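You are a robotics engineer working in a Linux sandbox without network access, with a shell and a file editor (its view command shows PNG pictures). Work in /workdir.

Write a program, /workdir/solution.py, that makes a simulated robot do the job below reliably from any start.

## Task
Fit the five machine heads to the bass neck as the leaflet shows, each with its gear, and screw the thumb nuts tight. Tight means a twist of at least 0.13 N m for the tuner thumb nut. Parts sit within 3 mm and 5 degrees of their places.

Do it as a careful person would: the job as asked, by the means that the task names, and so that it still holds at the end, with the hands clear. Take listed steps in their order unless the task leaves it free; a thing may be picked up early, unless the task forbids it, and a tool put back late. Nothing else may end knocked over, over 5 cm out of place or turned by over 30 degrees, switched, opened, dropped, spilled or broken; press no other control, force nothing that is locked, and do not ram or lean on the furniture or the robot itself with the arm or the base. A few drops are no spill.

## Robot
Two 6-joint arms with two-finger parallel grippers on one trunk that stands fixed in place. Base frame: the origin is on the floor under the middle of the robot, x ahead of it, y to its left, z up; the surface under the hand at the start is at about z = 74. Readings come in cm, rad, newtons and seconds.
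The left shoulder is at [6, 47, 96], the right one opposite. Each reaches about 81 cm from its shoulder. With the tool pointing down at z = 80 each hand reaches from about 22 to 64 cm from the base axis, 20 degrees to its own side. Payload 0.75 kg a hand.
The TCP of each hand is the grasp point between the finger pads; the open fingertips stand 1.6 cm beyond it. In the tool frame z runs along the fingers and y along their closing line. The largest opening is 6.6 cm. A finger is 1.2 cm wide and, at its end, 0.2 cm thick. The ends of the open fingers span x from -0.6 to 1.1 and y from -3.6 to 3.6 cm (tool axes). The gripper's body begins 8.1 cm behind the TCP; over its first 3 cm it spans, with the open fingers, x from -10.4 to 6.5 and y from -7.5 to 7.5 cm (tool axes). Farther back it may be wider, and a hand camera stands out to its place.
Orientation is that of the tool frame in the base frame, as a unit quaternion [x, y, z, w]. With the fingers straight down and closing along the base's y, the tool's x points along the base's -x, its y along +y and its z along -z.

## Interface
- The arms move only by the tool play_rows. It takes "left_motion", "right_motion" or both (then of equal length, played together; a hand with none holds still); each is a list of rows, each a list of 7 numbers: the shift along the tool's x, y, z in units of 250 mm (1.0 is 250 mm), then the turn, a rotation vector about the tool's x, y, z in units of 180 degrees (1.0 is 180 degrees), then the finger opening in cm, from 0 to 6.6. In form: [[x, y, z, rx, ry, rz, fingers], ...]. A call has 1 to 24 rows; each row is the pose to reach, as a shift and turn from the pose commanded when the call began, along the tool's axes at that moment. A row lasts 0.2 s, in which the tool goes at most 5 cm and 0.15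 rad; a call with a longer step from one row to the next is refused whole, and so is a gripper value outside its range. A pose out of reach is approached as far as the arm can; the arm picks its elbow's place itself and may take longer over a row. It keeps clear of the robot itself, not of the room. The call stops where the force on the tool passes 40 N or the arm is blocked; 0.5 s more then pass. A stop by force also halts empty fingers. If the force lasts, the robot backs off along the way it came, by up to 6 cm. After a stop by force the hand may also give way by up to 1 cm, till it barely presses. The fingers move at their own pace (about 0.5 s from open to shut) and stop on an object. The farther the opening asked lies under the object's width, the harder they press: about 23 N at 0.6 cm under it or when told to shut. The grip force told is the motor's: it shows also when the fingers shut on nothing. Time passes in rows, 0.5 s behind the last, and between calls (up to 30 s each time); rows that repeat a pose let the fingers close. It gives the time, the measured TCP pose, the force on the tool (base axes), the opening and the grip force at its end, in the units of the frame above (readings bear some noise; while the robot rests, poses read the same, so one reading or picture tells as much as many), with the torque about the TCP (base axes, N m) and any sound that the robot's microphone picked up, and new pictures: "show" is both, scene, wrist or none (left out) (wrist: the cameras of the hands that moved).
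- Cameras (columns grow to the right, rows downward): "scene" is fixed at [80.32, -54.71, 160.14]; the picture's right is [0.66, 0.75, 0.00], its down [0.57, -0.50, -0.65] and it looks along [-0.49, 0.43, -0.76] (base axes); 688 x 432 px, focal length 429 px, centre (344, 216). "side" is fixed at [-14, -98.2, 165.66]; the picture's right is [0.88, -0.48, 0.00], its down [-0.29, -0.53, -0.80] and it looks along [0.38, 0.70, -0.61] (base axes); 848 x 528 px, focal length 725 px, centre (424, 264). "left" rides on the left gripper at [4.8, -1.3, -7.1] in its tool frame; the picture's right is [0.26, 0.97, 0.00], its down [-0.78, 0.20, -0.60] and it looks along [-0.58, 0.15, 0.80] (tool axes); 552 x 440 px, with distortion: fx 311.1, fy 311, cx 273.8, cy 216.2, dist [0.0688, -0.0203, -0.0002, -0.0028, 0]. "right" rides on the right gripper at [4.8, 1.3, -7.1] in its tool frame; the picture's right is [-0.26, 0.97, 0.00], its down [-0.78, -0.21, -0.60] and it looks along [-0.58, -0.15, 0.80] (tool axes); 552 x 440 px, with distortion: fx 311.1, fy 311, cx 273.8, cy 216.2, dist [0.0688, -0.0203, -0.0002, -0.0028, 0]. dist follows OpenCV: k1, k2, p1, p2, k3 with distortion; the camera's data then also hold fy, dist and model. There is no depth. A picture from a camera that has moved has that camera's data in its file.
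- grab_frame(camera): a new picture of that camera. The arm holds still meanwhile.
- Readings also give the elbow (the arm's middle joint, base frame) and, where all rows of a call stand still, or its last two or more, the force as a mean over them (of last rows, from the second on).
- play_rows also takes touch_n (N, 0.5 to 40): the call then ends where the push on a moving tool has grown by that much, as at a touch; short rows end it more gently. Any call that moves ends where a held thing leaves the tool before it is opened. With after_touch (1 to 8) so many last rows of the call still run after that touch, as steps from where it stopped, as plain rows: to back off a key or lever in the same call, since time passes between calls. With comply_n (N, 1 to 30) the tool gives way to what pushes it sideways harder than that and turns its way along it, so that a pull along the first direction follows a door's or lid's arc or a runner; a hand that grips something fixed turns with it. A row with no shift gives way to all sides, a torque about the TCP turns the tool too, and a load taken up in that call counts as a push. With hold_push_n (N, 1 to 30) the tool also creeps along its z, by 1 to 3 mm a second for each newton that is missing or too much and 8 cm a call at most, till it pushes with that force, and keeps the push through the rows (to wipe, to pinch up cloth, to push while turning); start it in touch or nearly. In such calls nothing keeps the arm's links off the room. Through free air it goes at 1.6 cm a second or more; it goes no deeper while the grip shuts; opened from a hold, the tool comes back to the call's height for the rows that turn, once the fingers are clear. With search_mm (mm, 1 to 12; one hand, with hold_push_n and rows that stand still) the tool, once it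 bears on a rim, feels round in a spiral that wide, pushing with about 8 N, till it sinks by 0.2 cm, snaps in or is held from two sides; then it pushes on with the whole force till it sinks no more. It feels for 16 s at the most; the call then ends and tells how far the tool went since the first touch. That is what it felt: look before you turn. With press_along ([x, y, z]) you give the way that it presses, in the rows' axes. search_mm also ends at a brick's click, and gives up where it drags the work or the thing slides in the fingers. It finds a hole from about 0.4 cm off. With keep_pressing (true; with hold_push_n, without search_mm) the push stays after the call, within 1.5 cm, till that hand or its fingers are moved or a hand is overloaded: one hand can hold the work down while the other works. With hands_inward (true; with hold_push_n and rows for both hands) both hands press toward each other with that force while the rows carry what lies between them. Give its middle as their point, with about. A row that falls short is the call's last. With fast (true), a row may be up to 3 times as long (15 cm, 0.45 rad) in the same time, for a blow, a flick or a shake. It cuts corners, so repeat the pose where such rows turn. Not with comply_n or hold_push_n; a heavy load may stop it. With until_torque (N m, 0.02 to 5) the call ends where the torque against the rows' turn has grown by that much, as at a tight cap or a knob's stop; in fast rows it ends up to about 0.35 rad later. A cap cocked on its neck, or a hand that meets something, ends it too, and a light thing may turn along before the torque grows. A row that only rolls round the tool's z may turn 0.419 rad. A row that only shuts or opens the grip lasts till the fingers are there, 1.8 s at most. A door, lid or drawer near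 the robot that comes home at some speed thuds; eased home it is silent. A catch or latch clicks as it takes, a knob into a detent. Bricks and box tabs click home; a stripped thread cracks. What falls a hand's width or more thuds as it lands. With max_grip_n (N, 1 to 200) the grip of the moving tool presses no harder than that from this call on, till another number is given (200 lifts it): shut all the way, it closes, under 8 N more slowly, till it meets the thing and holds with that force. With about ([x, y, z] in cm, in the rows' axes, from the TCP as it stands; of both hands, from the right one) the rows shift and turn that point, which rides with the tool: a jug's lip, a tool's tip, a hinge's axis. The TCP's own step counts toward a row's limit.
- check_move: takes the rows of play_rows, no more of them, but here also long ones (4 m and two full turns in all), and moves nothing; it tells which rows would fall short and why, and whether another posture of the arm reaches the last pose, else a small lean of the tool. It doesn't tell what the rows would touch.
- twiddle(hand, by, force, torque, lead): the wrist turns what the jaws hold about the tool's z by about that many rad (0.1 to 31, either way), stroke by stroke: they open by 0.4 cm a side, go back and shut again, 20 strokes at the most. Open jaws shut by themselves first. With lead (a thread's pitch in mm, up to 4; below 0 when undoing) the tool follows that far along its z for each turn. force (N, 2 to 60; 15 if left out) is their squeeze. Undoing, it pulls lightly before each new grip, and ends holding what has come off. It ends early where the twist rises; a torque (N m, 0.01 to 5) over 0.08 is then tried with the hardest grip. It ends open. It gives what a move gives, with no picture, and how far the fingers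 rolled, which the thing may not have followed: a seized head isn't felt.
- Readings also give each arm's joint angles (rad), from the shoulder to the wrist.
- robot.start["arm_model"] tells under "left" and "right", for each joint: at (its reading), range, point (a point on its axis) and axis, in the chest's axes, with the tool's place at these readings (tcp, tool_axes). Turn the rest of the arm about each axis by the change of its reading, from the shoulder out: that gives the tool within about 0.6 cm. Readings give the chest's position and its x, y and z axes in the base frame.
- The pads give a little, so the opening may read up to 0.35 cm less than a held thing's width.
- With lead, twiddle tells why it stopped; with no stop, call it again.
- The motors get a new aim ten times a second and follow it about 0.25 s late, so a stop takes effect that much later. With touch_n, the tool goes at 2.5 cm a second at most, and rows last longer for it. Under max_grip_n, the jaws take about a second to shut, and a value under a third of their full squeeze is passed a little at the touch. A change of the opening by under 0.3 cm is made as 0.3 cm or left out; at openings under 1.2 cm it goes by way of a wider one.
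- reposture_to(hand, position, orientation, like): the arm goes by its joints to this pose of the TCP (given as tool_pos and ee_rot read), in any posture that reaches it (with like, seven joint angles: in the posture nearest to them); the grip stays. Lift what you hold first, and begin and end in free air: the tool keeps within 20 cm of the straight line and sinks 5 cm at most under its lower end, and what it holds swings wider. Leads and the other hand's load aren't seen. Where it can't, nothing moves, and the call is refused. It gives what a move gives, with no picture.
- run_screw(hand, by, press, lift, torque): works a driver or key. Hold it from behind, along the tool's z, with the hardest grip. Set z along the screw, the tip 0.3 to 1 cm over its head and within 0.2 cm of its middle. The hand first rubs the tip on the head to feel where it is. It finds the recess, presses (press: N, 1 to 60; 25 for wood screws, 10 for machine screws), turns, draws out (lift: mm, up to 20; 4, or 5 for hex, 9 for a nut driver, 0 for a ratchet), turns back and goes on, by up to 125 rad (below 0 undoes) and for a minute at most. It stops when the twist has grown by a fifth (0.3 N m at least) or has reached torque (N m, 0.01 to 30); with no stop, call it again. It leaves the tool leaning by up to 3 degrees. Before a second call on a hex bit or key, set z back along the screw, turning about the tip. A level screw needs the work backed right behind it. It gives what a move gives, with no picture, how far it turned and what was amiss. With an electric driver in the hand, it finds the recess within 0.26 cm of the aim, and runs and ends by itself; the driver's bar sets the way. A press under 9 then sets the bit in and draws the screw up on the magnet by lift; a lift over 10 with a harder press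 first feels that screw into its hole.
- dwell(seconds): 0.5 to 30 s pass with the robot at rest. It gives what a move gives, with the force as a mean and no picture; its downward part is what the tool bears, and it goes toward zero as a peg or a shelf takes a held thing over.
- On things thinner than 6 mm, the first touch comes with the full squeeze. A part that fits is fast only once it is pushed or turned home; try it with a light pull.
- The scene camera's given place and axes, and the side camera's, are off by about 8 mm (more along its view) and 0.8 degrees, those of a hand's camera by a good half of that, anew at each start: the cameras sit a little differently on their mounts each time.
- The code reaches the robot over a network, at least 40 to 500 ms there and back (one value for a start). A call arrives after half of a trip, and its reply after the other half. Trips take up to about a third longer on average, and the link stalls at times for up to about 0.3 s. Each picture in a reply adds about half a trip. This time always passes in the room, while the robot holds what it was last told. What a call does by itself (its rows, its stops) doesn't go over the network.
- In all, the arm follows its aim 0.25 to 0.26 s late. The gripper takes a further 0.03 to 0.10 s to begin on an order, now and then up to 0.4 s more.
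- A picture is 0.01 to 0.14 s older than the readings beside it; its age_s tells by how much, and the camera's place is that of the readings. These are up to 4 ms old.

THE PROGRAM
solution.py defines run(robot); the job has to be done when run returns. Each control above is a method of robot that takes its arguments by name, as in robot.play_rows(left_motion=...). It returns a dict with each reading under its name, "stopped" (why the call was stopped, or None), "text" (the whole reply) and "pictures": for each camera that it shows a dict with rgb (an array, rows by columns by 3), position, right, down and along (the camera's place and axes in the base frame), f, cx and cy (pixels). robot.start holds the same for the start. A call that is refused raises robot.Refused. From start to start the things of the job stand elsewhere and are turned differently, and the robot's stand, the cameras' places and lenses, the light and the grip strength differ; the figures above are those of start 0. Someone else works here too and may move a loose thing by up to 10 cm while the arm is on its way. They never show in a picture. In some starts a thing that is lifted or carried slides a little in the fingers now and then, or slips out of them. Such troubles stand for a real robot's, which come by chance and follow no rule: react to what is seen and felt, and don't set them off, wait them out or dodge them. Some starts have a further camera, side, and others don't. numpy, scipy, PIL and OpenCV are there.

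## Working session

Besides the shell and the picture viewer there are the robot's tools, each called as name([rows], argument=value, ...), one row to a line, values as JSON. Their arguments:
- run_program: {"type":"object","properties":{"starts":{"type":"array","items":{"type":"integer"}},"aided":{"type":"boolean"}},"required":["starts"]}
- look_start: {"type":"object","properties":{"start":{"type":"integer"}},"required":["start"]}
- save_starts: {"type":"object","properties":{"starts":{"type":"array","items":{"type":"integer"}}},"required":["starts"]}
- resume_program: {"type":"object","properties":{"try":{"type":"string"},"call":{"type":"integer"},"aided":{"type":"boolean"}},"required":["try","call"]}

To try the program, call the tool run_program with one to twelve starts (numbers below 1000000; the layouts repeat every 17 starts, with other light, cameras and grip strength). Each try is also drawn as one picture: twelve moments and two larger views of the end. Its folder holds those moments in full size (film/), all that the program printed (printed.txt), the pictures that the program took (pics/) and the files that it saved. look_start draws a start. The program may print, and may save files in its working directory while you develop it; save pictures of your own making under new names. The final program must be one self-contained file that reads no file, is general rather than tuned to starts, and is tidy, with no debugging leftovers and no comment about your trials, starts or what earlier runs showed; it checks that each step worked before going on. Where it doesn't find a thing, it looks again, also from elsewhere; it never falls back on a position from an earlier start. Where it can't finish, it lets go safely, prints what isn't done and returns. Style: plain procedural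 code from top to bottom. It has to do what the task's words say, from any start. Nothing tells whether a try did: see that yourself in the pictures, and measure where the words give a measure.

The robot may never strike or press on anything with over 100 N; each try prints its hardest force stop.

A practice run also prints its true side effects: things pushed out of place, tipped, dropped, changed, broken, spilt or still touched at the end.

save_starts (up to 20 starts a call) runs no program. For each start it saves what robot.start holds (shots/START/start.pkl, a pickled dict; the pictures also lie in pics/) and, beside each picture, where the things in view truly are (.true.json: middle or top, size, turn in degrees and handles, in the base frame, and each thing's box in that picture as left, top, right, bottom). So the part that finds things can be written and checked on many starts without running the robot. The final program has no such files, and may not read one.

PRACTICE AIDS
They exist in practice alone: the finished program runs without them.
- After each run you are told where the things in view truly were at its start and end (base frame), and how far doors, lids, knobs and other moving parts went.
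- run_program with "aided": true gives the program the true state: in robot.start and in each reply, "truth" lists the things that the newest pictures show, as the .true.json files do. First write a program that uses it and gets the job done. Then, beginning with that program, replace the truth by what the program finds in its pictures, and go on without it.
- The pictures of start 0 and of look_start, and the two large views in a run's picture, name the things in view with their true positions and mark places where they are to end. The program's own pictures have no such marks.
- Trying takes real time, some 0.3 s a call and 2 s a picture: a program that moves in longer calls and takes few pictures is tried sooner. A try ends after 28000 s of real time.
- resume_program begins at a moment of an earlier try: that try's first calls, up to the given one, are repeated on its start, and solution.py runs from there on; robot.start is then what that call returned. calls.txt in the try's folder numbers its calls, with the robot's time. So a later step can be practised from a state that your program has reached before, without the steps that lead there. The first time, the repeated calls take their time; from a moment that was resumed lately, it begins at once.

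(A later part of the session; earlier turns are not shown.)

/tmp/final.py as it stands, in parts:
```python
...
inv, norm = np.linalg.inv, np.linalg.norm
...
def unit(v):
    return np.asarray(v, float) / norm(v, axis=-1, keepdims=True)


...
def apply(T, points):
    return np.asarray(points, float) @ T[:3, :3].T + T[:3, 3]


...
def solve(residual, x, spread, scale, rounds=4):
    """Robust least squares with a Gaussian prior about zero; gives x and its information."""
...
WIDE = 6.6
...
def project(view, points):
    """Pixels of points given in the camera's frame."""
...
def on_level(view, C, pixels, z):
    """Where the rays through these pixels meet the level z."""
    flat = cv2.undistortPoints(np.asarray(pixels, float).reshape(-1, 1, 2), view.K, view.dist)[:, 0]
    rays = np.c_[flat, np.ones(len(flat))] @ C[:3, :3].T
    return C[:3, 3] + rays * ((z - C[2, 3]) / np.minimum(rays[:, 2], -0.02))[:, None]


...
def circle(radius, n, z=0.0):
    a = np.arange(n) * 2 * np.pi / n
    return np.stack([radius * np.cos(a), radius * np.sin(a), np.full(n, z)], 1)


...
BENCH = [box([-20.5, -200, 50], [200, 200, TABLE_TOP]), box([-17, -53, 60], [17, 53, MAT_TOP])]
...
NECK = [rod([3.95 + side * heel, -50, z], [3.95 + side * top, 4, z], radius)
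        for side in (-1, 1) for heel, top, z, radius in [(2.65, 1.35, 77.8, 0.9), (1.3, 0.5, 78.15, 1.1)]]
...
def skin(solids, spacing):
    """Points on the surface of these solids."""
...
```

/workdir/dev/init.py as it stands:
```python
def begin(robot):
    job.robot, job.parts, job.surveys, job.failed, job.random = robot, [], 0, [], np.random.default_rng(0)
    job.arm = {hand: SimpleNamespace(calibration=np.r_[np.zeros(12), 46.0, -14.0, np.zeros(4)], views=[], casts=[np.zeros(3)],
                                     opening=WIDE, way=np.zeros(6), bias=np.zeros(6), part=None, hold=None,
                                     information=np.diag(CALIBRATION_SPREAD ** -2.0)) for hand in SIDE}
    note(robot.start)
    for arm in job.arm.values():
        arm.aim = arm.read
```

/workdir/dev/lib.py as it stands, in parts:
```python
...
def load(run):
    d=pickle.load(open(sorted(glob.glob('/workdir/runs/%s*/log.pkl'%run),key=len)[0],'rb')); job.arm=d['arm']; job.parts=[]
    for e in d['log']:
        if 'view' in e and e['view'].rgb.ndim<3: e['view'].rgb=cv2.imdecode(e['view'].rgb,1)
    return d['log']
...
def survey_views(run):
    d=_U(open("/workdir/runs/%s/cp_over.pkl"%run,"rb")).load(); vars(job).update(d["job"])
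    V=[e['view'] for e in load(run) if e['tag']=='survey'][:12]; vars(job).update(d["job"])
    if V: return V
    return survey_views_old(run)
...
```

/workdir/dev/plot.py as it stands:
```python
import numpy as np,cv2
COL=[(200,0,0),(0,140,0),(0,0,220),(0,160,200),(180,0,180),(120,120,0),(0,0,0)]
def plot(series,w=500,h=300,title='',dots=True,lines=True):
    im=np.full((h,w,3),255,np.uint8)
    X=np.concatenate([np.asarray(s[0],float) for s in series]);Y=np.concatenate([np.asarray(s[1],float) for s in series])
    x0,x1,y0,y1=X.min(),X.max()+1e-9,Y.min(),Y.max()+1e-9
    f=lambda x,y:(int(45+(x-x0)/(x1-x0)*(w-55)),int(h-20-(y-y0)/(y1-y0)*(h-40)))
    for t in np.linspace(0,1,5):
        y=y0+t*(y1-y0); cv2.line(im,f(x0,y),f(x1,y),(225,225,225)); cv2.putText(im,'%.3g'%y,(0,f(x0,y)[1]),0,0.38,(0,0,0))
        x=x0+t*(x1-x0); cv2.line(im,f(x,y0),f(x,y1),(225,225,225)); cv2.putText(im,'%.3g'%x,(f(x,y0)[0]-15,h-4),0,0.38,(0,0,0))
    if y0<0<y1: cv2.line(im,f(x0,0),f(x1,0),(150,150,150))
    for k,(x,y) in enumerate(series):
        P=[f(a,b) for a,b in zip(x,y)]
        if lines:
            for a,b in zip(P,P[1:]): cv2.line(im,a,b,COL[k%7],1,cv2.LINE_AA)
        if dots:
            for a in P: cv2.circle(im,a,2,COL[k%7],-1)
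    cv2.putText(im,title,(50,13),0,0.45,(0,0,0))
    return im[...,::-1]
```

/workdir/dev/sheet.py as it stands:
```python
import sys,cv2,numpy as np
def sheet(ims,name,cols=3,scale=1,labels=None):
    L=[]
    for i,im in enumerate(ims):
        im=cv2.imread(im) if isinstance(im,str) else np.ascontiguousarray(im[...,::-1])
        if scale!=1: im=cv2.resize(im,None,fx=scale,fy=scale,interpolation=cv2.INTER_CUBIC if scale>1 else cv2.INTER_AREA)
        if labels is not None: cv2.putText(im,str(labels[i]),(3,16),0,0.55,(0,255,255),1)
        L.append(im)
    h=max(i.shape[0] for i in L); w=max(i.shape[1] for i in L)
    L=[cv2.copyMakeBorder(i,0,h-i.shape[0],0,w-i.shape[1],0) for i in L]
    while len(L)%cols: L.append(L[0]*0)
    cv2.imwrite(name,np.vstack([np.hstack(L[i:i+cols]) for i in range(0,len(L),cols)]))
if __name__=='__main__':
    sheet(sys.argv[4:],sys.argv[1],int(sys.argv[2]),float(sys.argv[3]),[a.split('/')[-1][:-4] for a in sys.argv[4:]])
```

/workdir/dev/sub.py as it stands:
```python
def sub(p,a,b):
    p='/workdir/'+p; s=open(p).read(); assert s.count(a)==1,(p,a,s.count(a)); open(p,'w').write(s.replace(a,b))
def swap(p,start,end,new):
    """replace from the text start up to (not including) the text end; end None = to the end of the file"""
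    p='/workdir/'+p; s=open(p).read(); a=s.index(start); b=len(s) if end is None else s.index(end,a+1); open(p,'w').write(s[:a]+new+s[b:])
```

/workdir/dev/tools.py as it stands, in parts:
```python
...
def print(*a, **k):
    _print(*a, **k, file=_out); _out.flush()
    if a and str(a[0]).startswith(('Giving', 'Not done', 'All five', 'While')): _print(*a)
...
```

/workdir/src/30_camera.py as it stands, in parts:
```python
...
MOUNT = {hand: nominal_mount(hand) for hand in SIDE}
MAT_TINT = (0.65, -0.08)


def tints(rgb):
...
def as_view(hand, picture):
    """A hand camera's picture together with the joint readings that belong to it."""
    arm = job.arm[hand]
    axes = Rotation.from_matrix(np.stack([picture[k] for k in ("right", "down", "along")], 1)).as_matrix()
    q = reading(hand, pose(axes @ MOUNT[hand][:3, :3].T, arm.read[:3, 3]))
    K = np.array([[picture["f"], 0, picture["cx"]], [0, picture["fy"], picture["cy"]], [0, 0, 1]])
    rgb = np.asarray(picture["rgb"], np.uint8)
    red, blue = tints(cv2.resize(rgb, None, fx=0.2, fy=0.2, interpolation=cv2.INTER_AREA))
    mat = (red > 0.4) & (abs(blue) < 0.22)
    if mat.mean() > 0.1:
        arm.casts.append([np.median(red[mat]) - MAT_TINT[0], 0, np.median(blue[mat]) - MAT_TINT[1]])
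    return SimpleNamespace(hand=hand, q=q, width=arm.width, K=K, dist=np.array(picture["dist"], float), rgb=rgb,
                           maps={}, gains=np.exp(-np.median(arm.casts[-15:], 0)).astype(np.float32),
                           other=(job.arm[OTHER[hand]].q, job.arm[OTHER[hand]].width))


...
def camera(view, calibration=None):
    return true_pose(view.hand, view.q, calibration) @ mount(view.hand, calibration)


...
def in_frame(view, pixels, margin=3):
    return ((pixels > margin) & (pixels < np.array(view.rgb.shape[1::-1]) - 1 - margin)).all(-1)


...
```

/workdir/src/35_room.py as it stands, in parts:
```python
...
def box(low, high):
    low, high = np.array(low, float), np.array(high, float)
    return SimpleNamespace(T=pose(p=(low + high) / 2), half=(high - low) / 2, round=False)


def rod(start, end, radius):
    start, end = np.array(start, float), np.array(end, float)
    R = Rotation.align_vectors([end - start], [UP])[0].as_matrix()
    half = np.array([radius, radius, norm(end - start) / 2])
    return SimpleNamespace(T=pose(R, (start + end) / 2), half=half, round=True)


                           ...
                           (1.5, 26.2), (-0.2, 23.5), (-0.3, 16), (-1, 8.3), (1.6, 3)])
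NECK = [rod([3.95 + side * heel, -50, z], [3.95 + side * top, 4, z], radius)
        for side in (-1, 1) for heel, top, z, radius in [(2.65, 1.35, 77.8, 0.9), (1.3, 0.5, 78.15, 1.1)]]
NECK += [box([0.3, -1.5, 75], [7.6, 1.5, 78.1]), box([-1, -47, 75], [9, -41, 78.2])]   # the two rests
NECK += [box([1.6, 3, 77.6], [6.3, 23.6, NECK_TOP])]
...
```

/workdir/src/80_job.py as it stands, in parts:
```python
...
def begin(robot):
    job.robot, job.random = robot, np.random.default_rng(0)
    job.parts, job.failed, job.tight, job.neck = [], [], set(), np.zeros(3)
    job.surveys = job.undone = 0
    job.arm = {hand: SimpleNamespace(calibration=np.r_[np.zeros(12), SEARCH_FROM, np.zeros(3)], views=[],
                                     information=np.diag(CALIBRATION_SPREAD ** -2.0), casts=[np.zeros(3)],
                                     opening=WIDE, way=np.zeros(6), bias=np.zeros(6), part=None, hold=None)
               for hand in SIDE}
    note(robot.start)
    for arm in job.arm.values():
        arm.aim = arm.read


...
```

```bash
cd /workdir && paste /tmp/a.txt /tmp/b.txt
```

```text
103 352 brass [-6.2 -3.4 76.1] off [ 0.03  0.13 -0.3 ] q 0.45 	103 352 brass [-6.3 -3.5 76.4] off [-0.1   0.01  0.01] q 0.76 
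103 358 brass [-6.4 -3.  75.8] off [-0.25  0.5  -0.65] q 0.39 	103 358 brass [-6.3 -3.5 76.4] off [-0.09  0.03  0.04] q 0.74 
103 365 brass [ -6.3 -14.7  76.4] off [-0.14 -0.01  0.  ] q 0.87 	103 365 brass [ -6.3 -14.7  76.4] off [-0.14 -0.01  0.  ] q 0.89 
103 400 brass [ -6.3 -20.3  76.3] off [-0.14 -0.03 -0.1 ] q 0.46 	103 400 brass [ -6.3 -20.3  76.4] off [-0.13 -0.01  0.02] q 0.72 
103 409 brass [ -6.4 -20.3  76.4] off [-0.16 -0.04 -0.02] q 0.84 	103 409 brass [ -6.4 -20.3  76.4] off [-0.16 -0.05 -0.02] q 0.88 
103 445 brass [ -6.4 -26.   76.4] off [-0.16 -0.06 -0.01] q 0.75 	103 445 brass [ -6.4 -26.   76.4] off [-0.16 -0.07 -0.02] q 0.85 
103 454 brass [ -6.5 -25.9  76.1] off [-0.35 -0.02 -0.35] q 0.43 	103 454 brass [ -6.3 -25.9  76.3] off [-0.15 -0.03 -0.06] q 0.74 
103 465 brass [  3.1 -52.8  76.2] off - q 0.10 	103 465 brass [  3.  -52.9  76.2] off - q 0.14 
103 498 brass [-6.3 -3.5 76.4] off [-0.09  0.01  0.03] q 0.63 	103 498 brass [-6.3 -3.5 76.4] off [-0.1   0.02  0.02] q 0.76 
103 540 brass [-6.3 -9.1 76.3] off [-0.13 -0.05 -0.11] q 0.47 	103 540 brass [-6.3 -9.1 76.4] off [-0.12 -0.01 -0.01] q 0.73 
103 546 brass [ -6.5 -26.4  75.8] off [-0.26 -0.48 -0.59] q 0.35 	103 546 brass [ -6.4 -25.9  76.4] off [-0.18 -0.02 -0.02] q 0.68 
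103 578 brass [-6.2 -9.  76.1] off [ 0.05  0.07 -0.31] q 0.50 	103 578 brass [-6.3 -9.1 76.4] off [-0.14 -0.02  0.03] q 0.76 
103 586 brass [-6.5 -8.8 76. ] off [-0.29  0.33 -0.37] q 0.41 	103 586 brass [-6.3 -9.1 76.4] off [-0.12 -0.01  0.01] q 0.74 
103 592 brass [-18.3 -20.2  74.4] off - q 0.04 	103 592 brass [-18.3 -20.2  74.4] off - q 0.05 
103 598 brass [ -6.3 -26.   76.2] off [-0.15 -0.05 -0.21] q 0.63 	103 598 brass [ -6.4 -25.9  76.3] off [-0.18 -0.05 -0.06] q 0.81 
103 625 brass [-10.2 -25.7  75.6] off - q 0.47 	103 625 brass [-10.2 -25.7  75.6] off - q 0.76 
103 737 brass [  7.3 -46.1  79.2] off - q 0.31 	103 737 brass [  7.3 -46.7  79. ] off - q 0.41 
103 769 brass [-6.1 -9.1 76.1] off [ 0.06  0.04 -0.3 ] q 0.51 	103 769 brass [-6.3 -9.1 76.4] off [-0.13 -0.01  0.02] q 0.77 
103 777 brass [-6.5 -8.7 75.9] off [-0.28  0.43 -0.49] q 0.39 	103 777 brass [-6.3 -9.1 76.4] off [-0.11  0.01  0.  ] q 0.75 
103 783 brass [-10.2 -25.7  75.6] off - q 0.72 	103 783 brass [-10.2 -25.7  75.6] off - q 0.85 
103 843 brass [-6.1 -9.  76.1] off [ 0.09  0.06 -0.32] q 0.48 	103 843 brass [-6.3 -9.1 76.4] off [-0.13 -0.01  0.02] q 0.78 
103 850 brass [-6.1 -9.  76. ] off [ 0.11  0.14 -0.36] q 0.42 	103 850 brass [-6.3 -9.1 76.4] off [-0.13  0.    0.01] q 0.75 
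103 856 brass [-18.4 -20.4  74.4] off - q 0.01 	103 856 brass [-18.1 -20.4  74.3] off - q 0.03 
103 889 brass [-6.1 -9.  76.1] off [ 0.07  0.11 -0.33] q 0.45 	103 889 brass [-6.4 -9.1 76.4] off [-0.16 -0.01  0.  ] q 0.77 
103 896 brass [-6.  -8.9 75.9] off [ 0.23  0.23 -0.5 ] q 0.35 	103 896 brass [-6.3 -9.1 76.4] off [-0.12 -0.03  0.02] q 0.72 
103 902 brass [-18.2 -20.8  77.3] off - q 0.11 IMPLAUSIBLE	103 902 brass [-18.  -21.1  77.5] off - q 0.19 IMPLAUSIBLE
103 935 brass [-6.2 -9.1 76.1] off [ 0.04  0.04 -0.27] q 0.47 	103 935 brass [-6.3 -9.1 76.4] off [-0.14 -0.    0.05] q 0.77 
103 942 brass [-6.2 -8.9 76.1] off [ 0.04  0.17 -0.32] q 0.38 	103 942 brass [-6.3 -9.1 76.4] off [-0.14  0.01  0.01] q 0.71 
103 948 brass [-6.3 -9.1 76.4] off [-0.14 -0.02  0.03] q 0.57 	103 948 brass [-6.3 -9.1 76.4] off [-0.14 -0.02  0.02] q 0.79 
103 992 black [14.3  4.9 75.7] off [-0.05 -0.04 -0.06] q 0.87 	103 992 black [14.3  4.9 75.7] off [-0.05 -0.04 -0.06] q 0.85 
103 1016 black [-10.5   4.   75.9] off - q 0.85 	103 1016 black [-10.5   4.   75.9] off - q 0.84 
103 1170 black [-5.5  0.9 75.9] off [-0.08  0.02  0.09] q 0.86 	103 1170 black [-5.5  0.9 75.9] off [-0.08  0.02  0.09] q 0.85 
103 1324 black [10.8 -0.4 75.8] off [-0.06 -0.04 -0.03] q 0.86 	103 1324 black [10.8 -0.4 75.8] off [-0.06 -0.04 -0.02] q 0.86 
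103 1464 black [-15.2  -6.8  75.9] off [-0.11  0.05  0.13] q 0.85 	103 1464 black [-15.2  -6.8  75.9] off [-0.11  0.05  0.13] q 0.84 
103 1606 black [-11.8 -33.4  75.8] off [-0.2  -0.05  0.05] q 0.84 	103 1606 black [-11.8 -33.4  75.8] off [-0.2  -0.04  0.04] q 0.84 
```

```bash
cd /workdir && cat dev/show.py; cat dev/rect.py; ls runs/055_start103 | head -20; sed -n 450,468p runs/055_start103/calls.txt | cut -c1-260
```

```text
exec(open('/workdir/dev/lib.py').read())
run=sys.argv[1]; tags=sys.argv[2].split(','); cols=int(sys.argv[3]); sc=float(sys.argv[4]); pad=int(sys.argv[5]) if len(sys.argv)>5 else 0
L=load(run)
SH={'metal':HEAD,'brass':GEAR,'black':NUT}; ims=[];lab=[]
for e in L:
    if 'view' not in e: continue
    if tags!=['all'] and e['tag'] not in tags and str(e['n']) not in tags: continue
    v=e['view']; sh=SH[e.get('shape','metal')]
    if 'H' in e or 'held' in e:
        M=inv(e['C'])@e['H'] if 'H' in e else inv(mount(v.hand))@e['held']
        ims.append(draw(v,M,sh,sc,pad,full=not pad))
    else: ims.append(cv2.resize(v.rgb,None,fx=sc if not pad else 0.6,fy=sc if not pad else 0.6))
    lab.append('%d %s'%(e['n'],e['tag']))
sheet(ims,'v/a.png',cols,labels=lab)
def rectify(view,C,T,u,v,ur,vr,off=(0,0,0),res=40,grid=1.0,gain=1.0):
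    """picture on the plane through off spanned by u,v of frame T"""
    a=np.arange(ur[0],ur[1],1/res); b=np.arange(vr[0],vr[1],1/res)
    P=np.array(off,float)+a[None,:,None]*np.array(u,float)+b[:,None,None]*np.array(v,float)
    px=project(view,apply(inv(C)@T,P.reshape(-1,3))).reshape(len(b),len(a),2).astype(np.float32)
    im=cv2.remap(view.rgb,px[...,0],px[...,1],cv2.INTER_CUBIC)
    im=(255*(im/255.)**(1/gain)).astype(np.uint8)
    if grid:
        ov=im.copy()
        for x in np.arange(np.ceil(ur[0]/grid)*grid,ur[1],grid):
            X=int(round((x-ur[0])*res)); cv2.line(ov,(X,0),(X,len(b)),(0,255,0) if abs(x)>1e-6 else (255,0,0)); cv2.putText(im,'%g'%x,(X+2,len(b)-4),0,0.4,(255,255,0)); cv2.putText(ov,'%g'%x,(X+2,len(b)-4),0,0.4,(255,255,0))
        for y in np.arange(np.ceil(vr[0]/grid)*grid,vr[1],grid):
            Y=int(round((y-vr[0])*res)); cv2.line(ov,(0,Y),(len(a),Y),(0,255,0) if abs(y)>1e-6 else (255,0,0)); cv2.putText(im,'%g'%y,(2,Y-2),0,0.4,(255,255,0)); cv2.putText(ov,'%g'%y,(2,Y-2),0,0.4,(255,255,0))
        im=cv2.addWeighted(im,0.65,ov,0.35,0)
    return im
def draw(view,M,shape,scale=3,pad=15,label=None,full=False):
    _,px,_=outline(view,M,shape,4)
    if full or not len(px): lo=np.zeros(2,int); hi=np.array([552,440])
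    else: lo=np.maximum(px.min(0).astype(int)-pad,0); hi=px.max(0).astype(int)+pad
    im=cv2.resize(view.rgb[lo[1]:hi[1],lo[0]:hi[0]],None,fx=scale,fy=scale,interpolation=cv2.INTER_CUBIC)
    for p in px: cv2.circle(im,tuple(((p-lo+0.5)*scale*16-8).astype(int)),14,(0,255,0),-1,cv2.LINE_AA,4)
    return im
calls.txt
cp_black0_0.pkl
cp_black0_1.pkl
cp_black1_0.pkl
cp_black1_1.pkl
cp_black2_0.pkl
cp_black2_1.pkl
cp_black3_0.pkl
cp_black3_1.pkl
cp_black4_0.pkl
cp_black4_1.pkl
cp_brass0_0.pkl
cp_brass0_1.pkl
cp_brass0_2.pkl
cp_brass1_0.pkl
cp_brass1_1.pkl
cp_brass2_0.pkl
cp_brass2_1.pkl
cp_brass2_2.pkl
cp_brass2_3.pkl
450 1010.8 s play_rows
451 1015.1 s play_rows
452 1016.1 s play_rows
453 1021.2 s play_rows
454 1022.1 s play_rows
455 1031.9 s play_rows
456 1032.8 s play_rows
457 1035.2 s play_rows
458 1036.6 s play_rows
459 1037.5 s play_rows
460 1043.4 s play_rows
461 1045.9 s play_rows
462 1046.8 s play_rows
463 1052.6 s play_rows
464 1054.5 s play_rows
465 1055.5 s play_rows
466 1064.8 s play_rows
467 1066.1 s play_rows
468 1067.0 s play_rows
```

View /workdir/start0/pics/000_side.png

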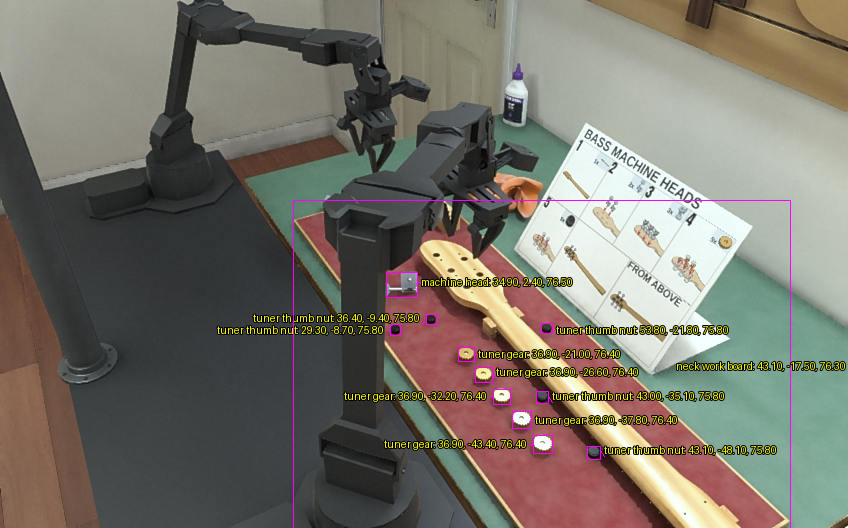

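```bash
cd /workdir && ls runs/055_start103/pics | awk -F_ '$1+0>=454 && $1+0<=466' | grep png; grep -n -i -B3 -A6 "force\|stopped" runs/055_start103/out.txt | head -60 | cut -c1-250; python3 - <<'EOF'
import cv2,glob,numpy as np
fs=[f for f in sorted(glob.glob('/workdir/runs/055_start103/pics/*.png')) if 455<=int(f.split('/')[-1].split('_')[0])<=466]
ims=[cv2.convertScaleAbs(cv2.imread(f),alpha=1.6) for f in fs][:4]
while len(ims)<4: ims.append(ims[0]*0)
cv2.imwrite('/workdir/v/a.png',np.vstack([np.hstack(ims[:2]),np.hstack(ims[2:])])); print(fs)
EOF
```

```text
454_right.png
456_right.png
459_right.png
464_right.png
466_right.png
28-   last look q 0.89 [ 0.06 -0.02 -0.01] 0.2
29-118 t288 r at part at [-12.97  14.74  79.26] F [-0.8 -1.7  3.4] M [-0.11 -0.04  0.05] w 4.20 g 0 miss [-0.06 -0.05  0.04] [-0.2  0.  -0.1] 
30-119 t289 r shut at [-12.95  14.76  79.23] F [1.5 9.  5.9] M [-0.22  0.12 -0.02] w 3.02 g 30 miss [-0.04 -0.03  0.01] [-0.1  0.1 -0.1] 
31:  ! 120 play_rows right joints allow a turn about the tool's z of: [0.873, -5.061] | stopped in row 7 (right hand): the held thing left the tool; the commanded pose is now the measured one
32:Trying again: the right hand was stopped: stopped in row 7 (right hand): the held thing left the tool; the commanded pose is now the measured one
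33-checkpoint metal0_1 call 122 clock 294.8
34-PLAN 130 t316 machine head 0 left plate 28.0 [ 0.5 39.4 78.4] tilt 29.0 [-12.8   2.5  77.5] 1.76 q 0.79
35-   last look q 0.67 [ 0.07 -0.03 -0.01] 5.4
36-   last look q 0.65 [ 0.06 -0.05 -0.09] 1.8
37-137 t337 l at part at [ 1.12 39.63 79.69] F [1.6 0.8 3.5] M [ 0.06  0.06 -0.19] w 4.22 g 0 miss [ 0.   -0.05  0.01] [0.1 0.1 0.2] 
38-138 t338 l shut at [ 1.12 39.63 79.64] F [-0.4  0.7  4.1] M [-0.07 -0.01 -0.1 ] w 3.00 g 29 miss [ 0.   -0.05 -0.04] [0.1 0.1 0.2] 
--
216-checkpoint brass2_1 call 448 clock 1007.8
217-Trying again: no gear lies where one was seen
218-checkpoint brass2_2 call 454 clock 1022.1
219:  ! 457 play_rows right joints allow a turn about the tool's z of: [4.538, -1.396] | stops so far: 1, the hardest at 40 N | stopped in row 8 (right hand): the force on the tool passed its limit at 40 N (the readings are from after the stop); the 
220:Trying again: the right hand was stopped: stopped in row 8 (right hand): the force on the tool passed its limit at 40 N (the readings are from after the stop); the commanded pose is now the measured one
221-checkpoint brass2_3 call 457 clock 1035.2
222-Trying again: no gear lies where one was seen
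223-checkpoint brass2_4 call 465 clock 1055.5
224-PLAN 498 t1154 gear 2 right rim -10.0 [-6.3 -3.5 76.1] tilt 0.0 [ 1.8  9.7 80.2] 0.03 q 0.63
225-   last look q 0.77 [ 0.02 -0.03  0.  ] 0.0
226-   last look q 0.71 [-0.02 -0.01  0.  ] 0.0
--
257-608 t1438 r at part at [ -6.8  -25.63  77.74] F [ 0.1 -1.7 -5. ] M [ 0.1  -0.03  0.09] w 3.64 g 0 miss [ 0.23 -0.25  0.07] [-0.6 -0.4  1. ] 
258-609 t1440 r shut at [ -6.82 -25.55  77.77] F [ 0.1 -1.7 -0.1] M [ 0.09 -0.07 -0.04] w 2.56 g 30 miss [ 0.21 -0.17  0.11] [-0.7 -0.3  1. ] 
259-   hold n 69 share 0.51 like 0.92 w 2.56 [ 0.01 -0.02  0.07] [-0.1  0.9 -0. ]
260:  ! 612 play_rows right joints allow a turn about the tool's z of: [4.189, -1.745] | stops so far: 1, the hardest at 40 N | stopped in row 5 (right hand): the held thing left the tool; the commanded pose is now the measured one
261:Trying again: the right hand was stopped: stopped in row 5 (right hand): the held thing left the tool; the commanded pose is now the measured one
262-checkpoint brass3_6 call 619 clock 1461.1
263-Trying again: no gear lies where one was seen
264-checkpoint brass3_7 call 625 clock 1478.1
265-UNDER [-2.5 11.5 75.8] []
266-UNDER [-2.  18.  75.8] []
267-UNDER [10.3 13.6 75.8] []
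['/workdir/runs/055_start103/pics/456_right.png', '/workdir/runs/055_start103/pics/459_right.png', '/workdir/runs/055_start103/pics/464_right.png', '/workdir/runs/055_start103/pics/466_right.png']
```

View /workdir/v/a.png

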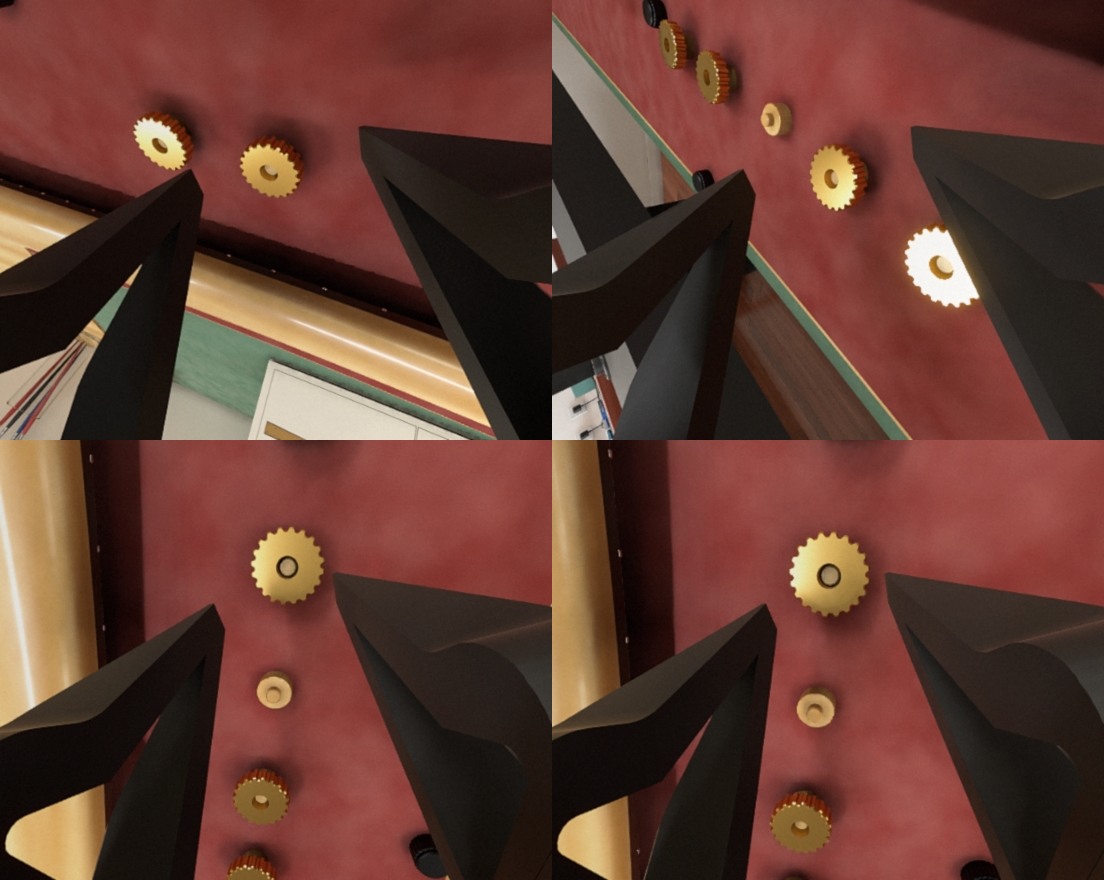

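```bash
cd /workdir && cat > /tmp/h.py <<'EOF'
exec(open('/workdir/dev/lib.py').read())
L=load('055_start103'); ims=[]
for e in L:
    if 'view' in e and e['n']==465:
        v=e['view']; im=cv2.convertScaleAbs(v.rgb,alpha=1.6)
        for p in skin(NECK[:4]+NECK[5:6]+BENCH[1:],0.7):
            if p[1]<-38 and p[2]>75.2:
                l=apply(inv(e['C']),p)
                if l[2]>3: cv2.circle(im,tuple(project(v,l).astype(int).tolist()),1,(0,255,0) if p[2]>75.4 else (0,200,255),-1)
        ims+= [cv2.convertScaleAbs(v.rgb,alpha=1.6),im]; print(e['C'][:3,3])
sheet(ims,'v/a.png',2)
print([ (e['tag'],e['n']) for e in L if 450<=e['n']<=460][:20])
EOF
python3 /tmp/h.py; grep -n "457 play_rows" runs/055_start103/out.txt | cut -c1-900
```

```text
[  2.901 -53.652  90.011]
[ -6.74  -59.03   84.965]
[  4.289 -63.589  85.855]
[('follow', 451), ('follow', 453), ('inspect', 454), ('inspect', 454), ('inspect', 454), ('follow', 455), ('follow', 457), ('follow', 458)]
219:  ! 457 play_rows right joints allow a turn about the tool's z of: [4.538, -1.396] | stops so far: 1, the hardest at 40 N | stopped in row 8 (right hand): the force on the tool passed its limit at 40 N (the readings are from after the stop); the commanded pose is now the measured one
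```

View /workdir/v/a.png

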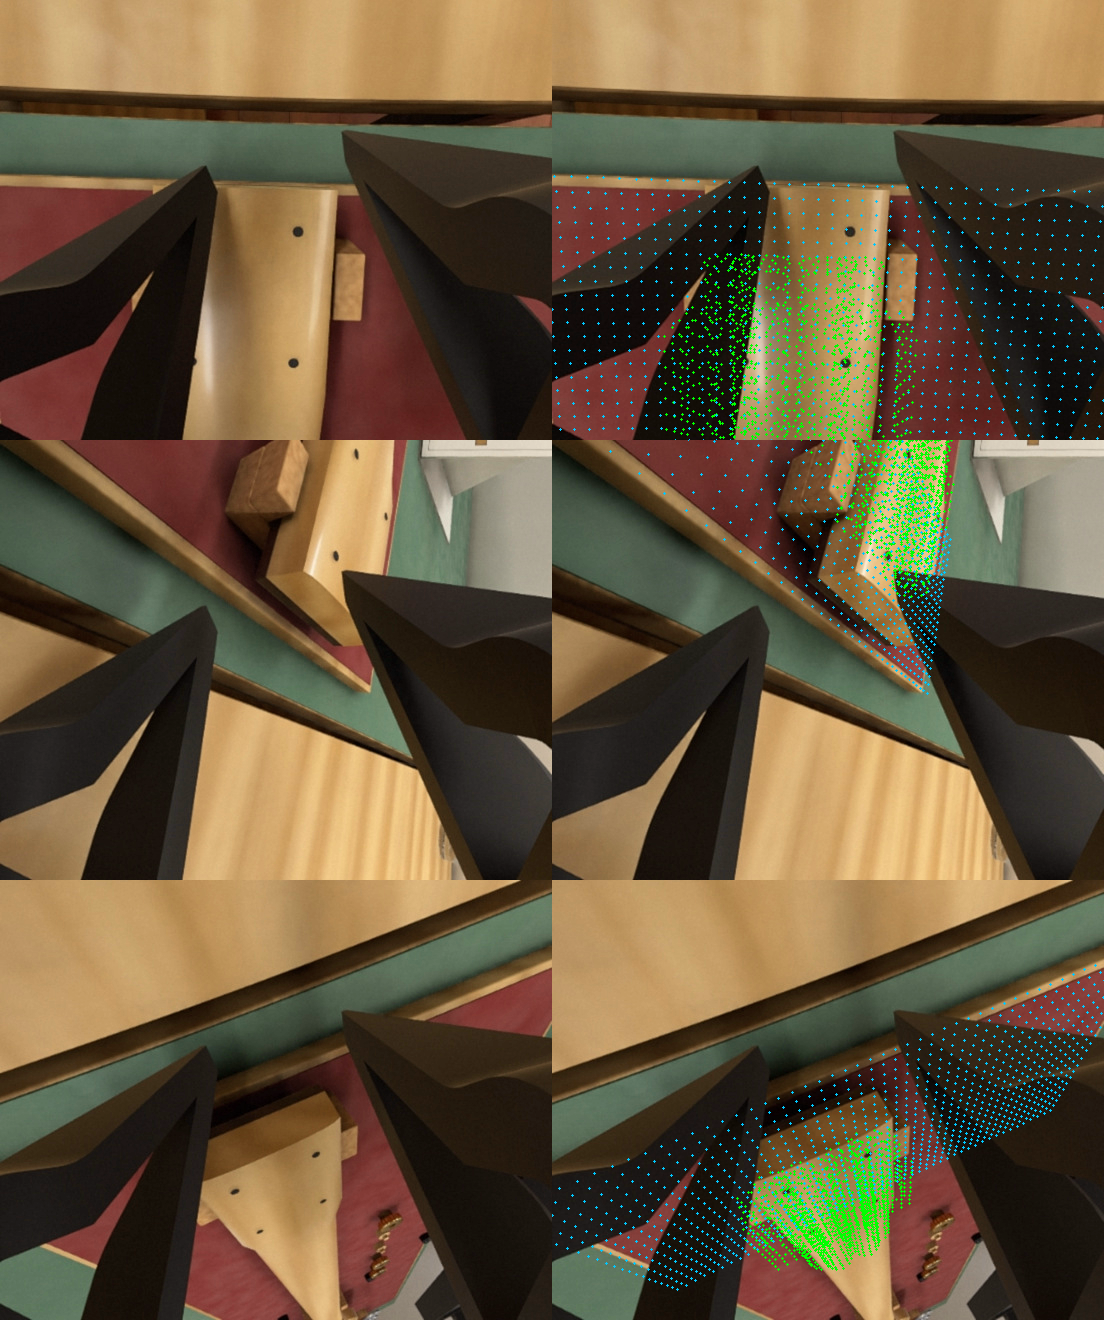

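```bash
cd /workdir && cat > /tmp/h2.py <<'EOF'
exec(open('/workdir/dev/lib.py').read())
L=load('055_start103'); E=[e for e in L if 'view' in e and e['n']==465]
def ray(e,px):
    v=e['view']; f=cv2.undistortPoints(np.float64([[px]]),v.K,v.dist)[0,0]; return e['C'][:3,3], unit(e['C'][:3,:3]@[*f,1])
def tri(obs):
    A=np.zeros((3,3)); b=np.zeros(3)
    for k,px in obs:
        o,d=ray(E[k],px); P=np.eye(3)-np.outer(d,d); A+=P; b+=P@o
    return np.linalg.solve(A,b)
print('heel top corner near',tri([(0,(336,191)),(1,(267,572-440)),(2,(341,1118-880))]))
print('rest corner',tri([(0,(364,254)),(1,(245,480-440)),(2,(358,1128-880))]))
print('hole',tri([(0,(298,231)),(1,(335,556-440)),(2,(316,1154-880))]))
for z in (74,76,78,80):
    print(z,[on_level(E[k]['view'],E[k]['C'],[px],z)[0].round(1) for k,px in [(0,(274,99)),(1,(300,722-440)),(2,(260,975-880))]])
print('bench edge',[on_level(E[k]['view'],E[k]['C'],[px],74)[0].round(1) for k,px in [(0,(274,123)),(1,(300,705-440)),(2,(260,998-880))]])
print('rest', on_level(E[0]['view'],E[0]['C'],[(364,254),(361,320)],78))
f=[e for e in L if e['tag']=='follow' and e['n'] in (457,458)]
for e in f: print({k:(v if np.size(v)<20 else np.shape(v)) for k,v in e.items() if k not in('parts',)})
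EOF
python3 /tmp/h2.py
```

```text
heel top corner near [  0.265 -52.901  78.144]
rest corner [ -1.211 -50.135  77.371]
hole [  1.899 -51.565  79.138]
74 [array([  2.9, -57.1,  74. ]), array([  9.4, -57.1,  74. ]), array([  1.3, -57.5,  74. ])]
76 [array([  2.9, -56.7,  76. ]), array([  6.5, -57.4,  76. ]), array([  1.8, -58.5,  76. ])]
78 [array([  2.9, -56.3,  78. ]), array([  3.5, -57.8,  78. ]), array([  2.3, -59.5,  78. ])]
80 [array([  2.9, -55.8,  80. ]), array([  0.6, -58.2,  80. ]), array([  2.8, -60.6,  80. ])]
bench edge [array([  2.9, -56. ,  74. ]), array([  9. , -56.1,  74. ]), array([  1.5, -56.5,  74. ])]
rest [[ -0.832 -50.496  78.   ]
 [ -0.884 -47.747  78.   ]]
{'tag': 'follow', 'hand': 'right', 'n': 457, 'q0': array([-0.227,  0.44 ,  1.962, -0.831,  0.668, -1.782]), 'path': (35, 6), 'aims': (35, 6), 'q': array([-0.303,  0.484,  1.886, -0.563,  0.79 , -1.596]), 'way': array([-1.,  1., -1.,  1., -1., -1.]), 'bias': array([0., 0., 0., 0., 0., 0.]), 'stopped': 'stopped in row 8 (right hand): the force on the tool passed its limit at 40 N (the readings are from after the stop); the commanded pose is now the measured one', 'held': False, 'force': array([-1.8, -3.1, -4.8])}
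{'tag': 'follow', 'hand': 'right', 'n': 458, 'q0': array([-0.303,  0.484,  1.886, -0.563,  0.79 , -1.596]), 'path': array([[-0.254,  0.492,  1.86 , -0.663,  0.824, -1.577],
       [-0.229,  0.496,  1.847, -0.712,  0.841, -1.567]]), 'aims': array([[-0.25 ,  0.503,  1.854, -0.665,  0.825, -1.572],
       [-0.225,  0.507,  1.842, -0.714,  0.842, -1.563]]), 'q': array([-0.206,  0.484,  1.849, -0.72 ,  0.829, -1.556]), 'way': array([ 1.,  1., -1., -1.,  1.,  1.]), 'bias': array([0., 0., 0., 0., 0., 0.]), 'stopped': None, 'held': False, 'force': array([-8.2,  0.7,  2.1])}
```

```bash
cd /workdir && python3 - <<'EOF'
exec(open('/workdir/dev/sub.py').read())
sub('src/35_room.py','rod([3.95 + side * heel, -50, z]','rod([3.95 + side * heel, -53, z]')
sub('src/35_room.py','box([-1, -47, 75], [9, -41, 78.2])]   # the two rests','box([-1.3, -50.6, 75], [9.2, -47.2, 78.2])]   # the two rests')
sub('src/30_camera.py','''    rgb = np.asarray(picture["rgb"], np.uint8)
''','''    arm.glare.append(np.percentile(np.max(picture["rgb"], 2), 99.9))
    brighter = max(GLARE / np.median(arm.glare[-15:]), 1)
    rgb = cv2.convertScaleAbs(np.asarray(picture["rgb"], np.uint8), alpha=brighter)
''')
sub('src/30_camera.py','''MAT_TINT = (0.65, -0.08)
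''','''MAT_TINT = (0.65, -0.08)
GLARE = 240   # the pictures of a dim camera are brightened till their highlights reach this level
''')
sub('src/80_job.py','''opening=WIDE, way=np.zeros(6), bias=np.zeros(6), part=None, hold=None)''','''glare=[], opening=WIDE, way=np.zeros(6), bias=np.zeros(6), part=None, hold=None)''')
EOF
cat > /tmp/h3.py <<'EOF'
exec(open('/workdir/dev/lib.py').read())
ims=[]
for run in ['055_start102','055_start105','055_start109','055_start114']:
    V=survey_views(run)
    best=max(V,key=lambda v: in_frame(v,project(v,apply(inv(camera(v)),np.array([[0,-52,78.],[8,-52,78],[0,-45,78],[8,-45,78]])))).sum()-0.01*norm(camera(v)[:3,3]-[4,-50,78]))
    im=best.rgb.copy()
    for p in skin(NECK[:4]+NECK[5:6],1.0):
        l=apply(inv(camera(best)),p)
        if p[1]<-38 and l[2]>3: cv2.circle(im,tuple(project(best,l).astype(int).tolist()),0,(0,255,0),-1)
    ims.append(im)
sheet(ims,'v/a.png',2)
EOF
python3 /tmp/h3.py
```

```text
(no output)
```

View /workdir/v/a.png

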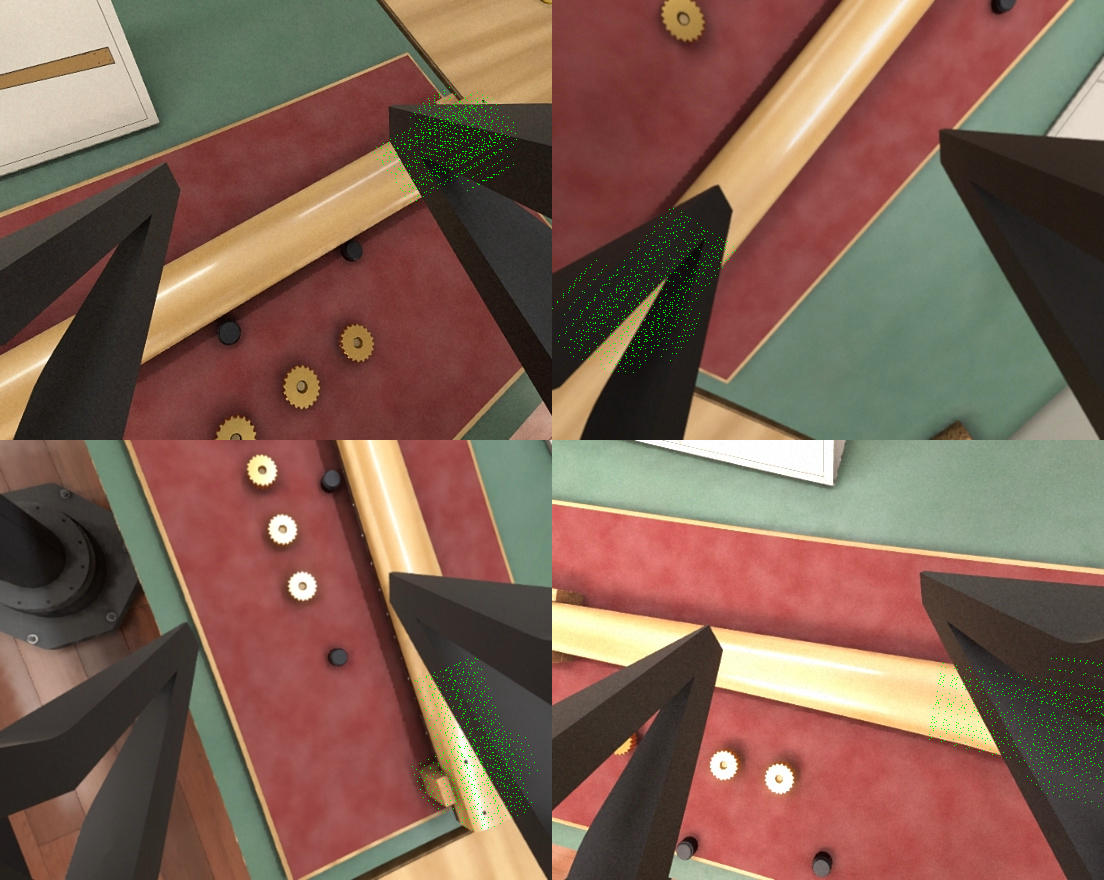

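```bash
cd /workdir && cat dev/t_peak.py; python3 dev/t_peak.py $(ls runs | grep '^055_start') | cut -c1-200
```

```text
import sys,re,numpy as np
rows=[]
for run in sys.argv[1:]:
    cur=None
    for l in open('/workdir/runs/%s/out.txt'%run):
        if l.startswith('TIGHTEN'): cur=dict(run=run,h=l.strip(),idle=[],g=[],w=[]); rows.append(cur)
        m=re.match(r'   stroke \d+ (\w+) a \S+ Mz (\S+) w (\S+)',l)
        if m and cur is not None and 'done' not in cur:
            if m[1]=='idle': cur['idle'].append(float(m[2]))
            else: cur['g'].append(float(m[2])); cur['w'].append(float(m[3]))
        if l.startswith('SEAT') and cur: cur['done']=1
out=[]
for r in rows:
    if not r['g']: continue
    i=np.median(r['idle']); g=np.array(r['g'][-12:])-i
    out.append((np.sort(g)[-3:].mean(),g.max(),min(r['w'][-9:]),max(r['w'][-9:]),r['run'],r['h']))
for o in sorted(out)[:12]: print('%.2f %.2f w %.2f..%.2f'%o[:4],*o[4:])
print(len(out),np.percentile([o[0] for o in out],[5,25,50,75,95]).round(2))
0.08 0.12 w 1.59..1.66 055_start108 TIGHTEN 957 t2354 1 right lean -35.0 half 0.79 cost 0.18
0.14 0.14 w 1.55..1.66 055_start114 TIGHTEN 710 t1504 0 right lean -52.0 half 0.26 cost 2.63
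0.15 0.16 w 1.55..1.64 055_start111 TIGHTEN 1118 t2409 0 left lean -35.0 half 0.79 cost 0.18
0.15 0.19 w 1.40..1.61 055_start108 TIGHTEN 701 t1606 0 left lean -41.0 half 0.79 cost 0.47
0.16 0.17 w 1.58..1.68 055_start111 TIGHTEN 1213 t2684 0 left lean -28.0 half 0.79 cost 0.23
0.16 0.19 w 1.59..1.66 055_start114 TIGHTEN 1190 t2512 2 right lean -41.0 half 0.79 cost 0.43
0.17 0.19 w 1.59..1.70 055_start106 TIGHTEN 968 t2485 1 left lean -35.0 half 0.79 cost 0.21
0.18 0.22 w 1.59..1.69 055_start108 TIGHTEN 1031 t2534 2 right lean -10.0 half 0.79 cost 0.04
0.18 0.19 w 1.39..1.67 055_start112 TIGHTEN 941 t2367 1 left lean -35.0 half 0.79 cost 0.19
0.19 0.22 w 1.60..1.67 055_start111 TIGHTEN 1653 t3724 3 left lean -28.0 half 0.79 cost 0.12
0.20 0.22 w 1.58..1.67 055_start107 TIGHTEN 745 t1671 1 right lean -20.0 half 0.79 cost 0.06
0.20 0.22 w 1.59..1.66 055_start106 TIGHTEN 825 t2056 0 left lean -20.0 half 0.79 cost 0.07
63 [0.15 0.21 0.24 0.26 0.29]
```

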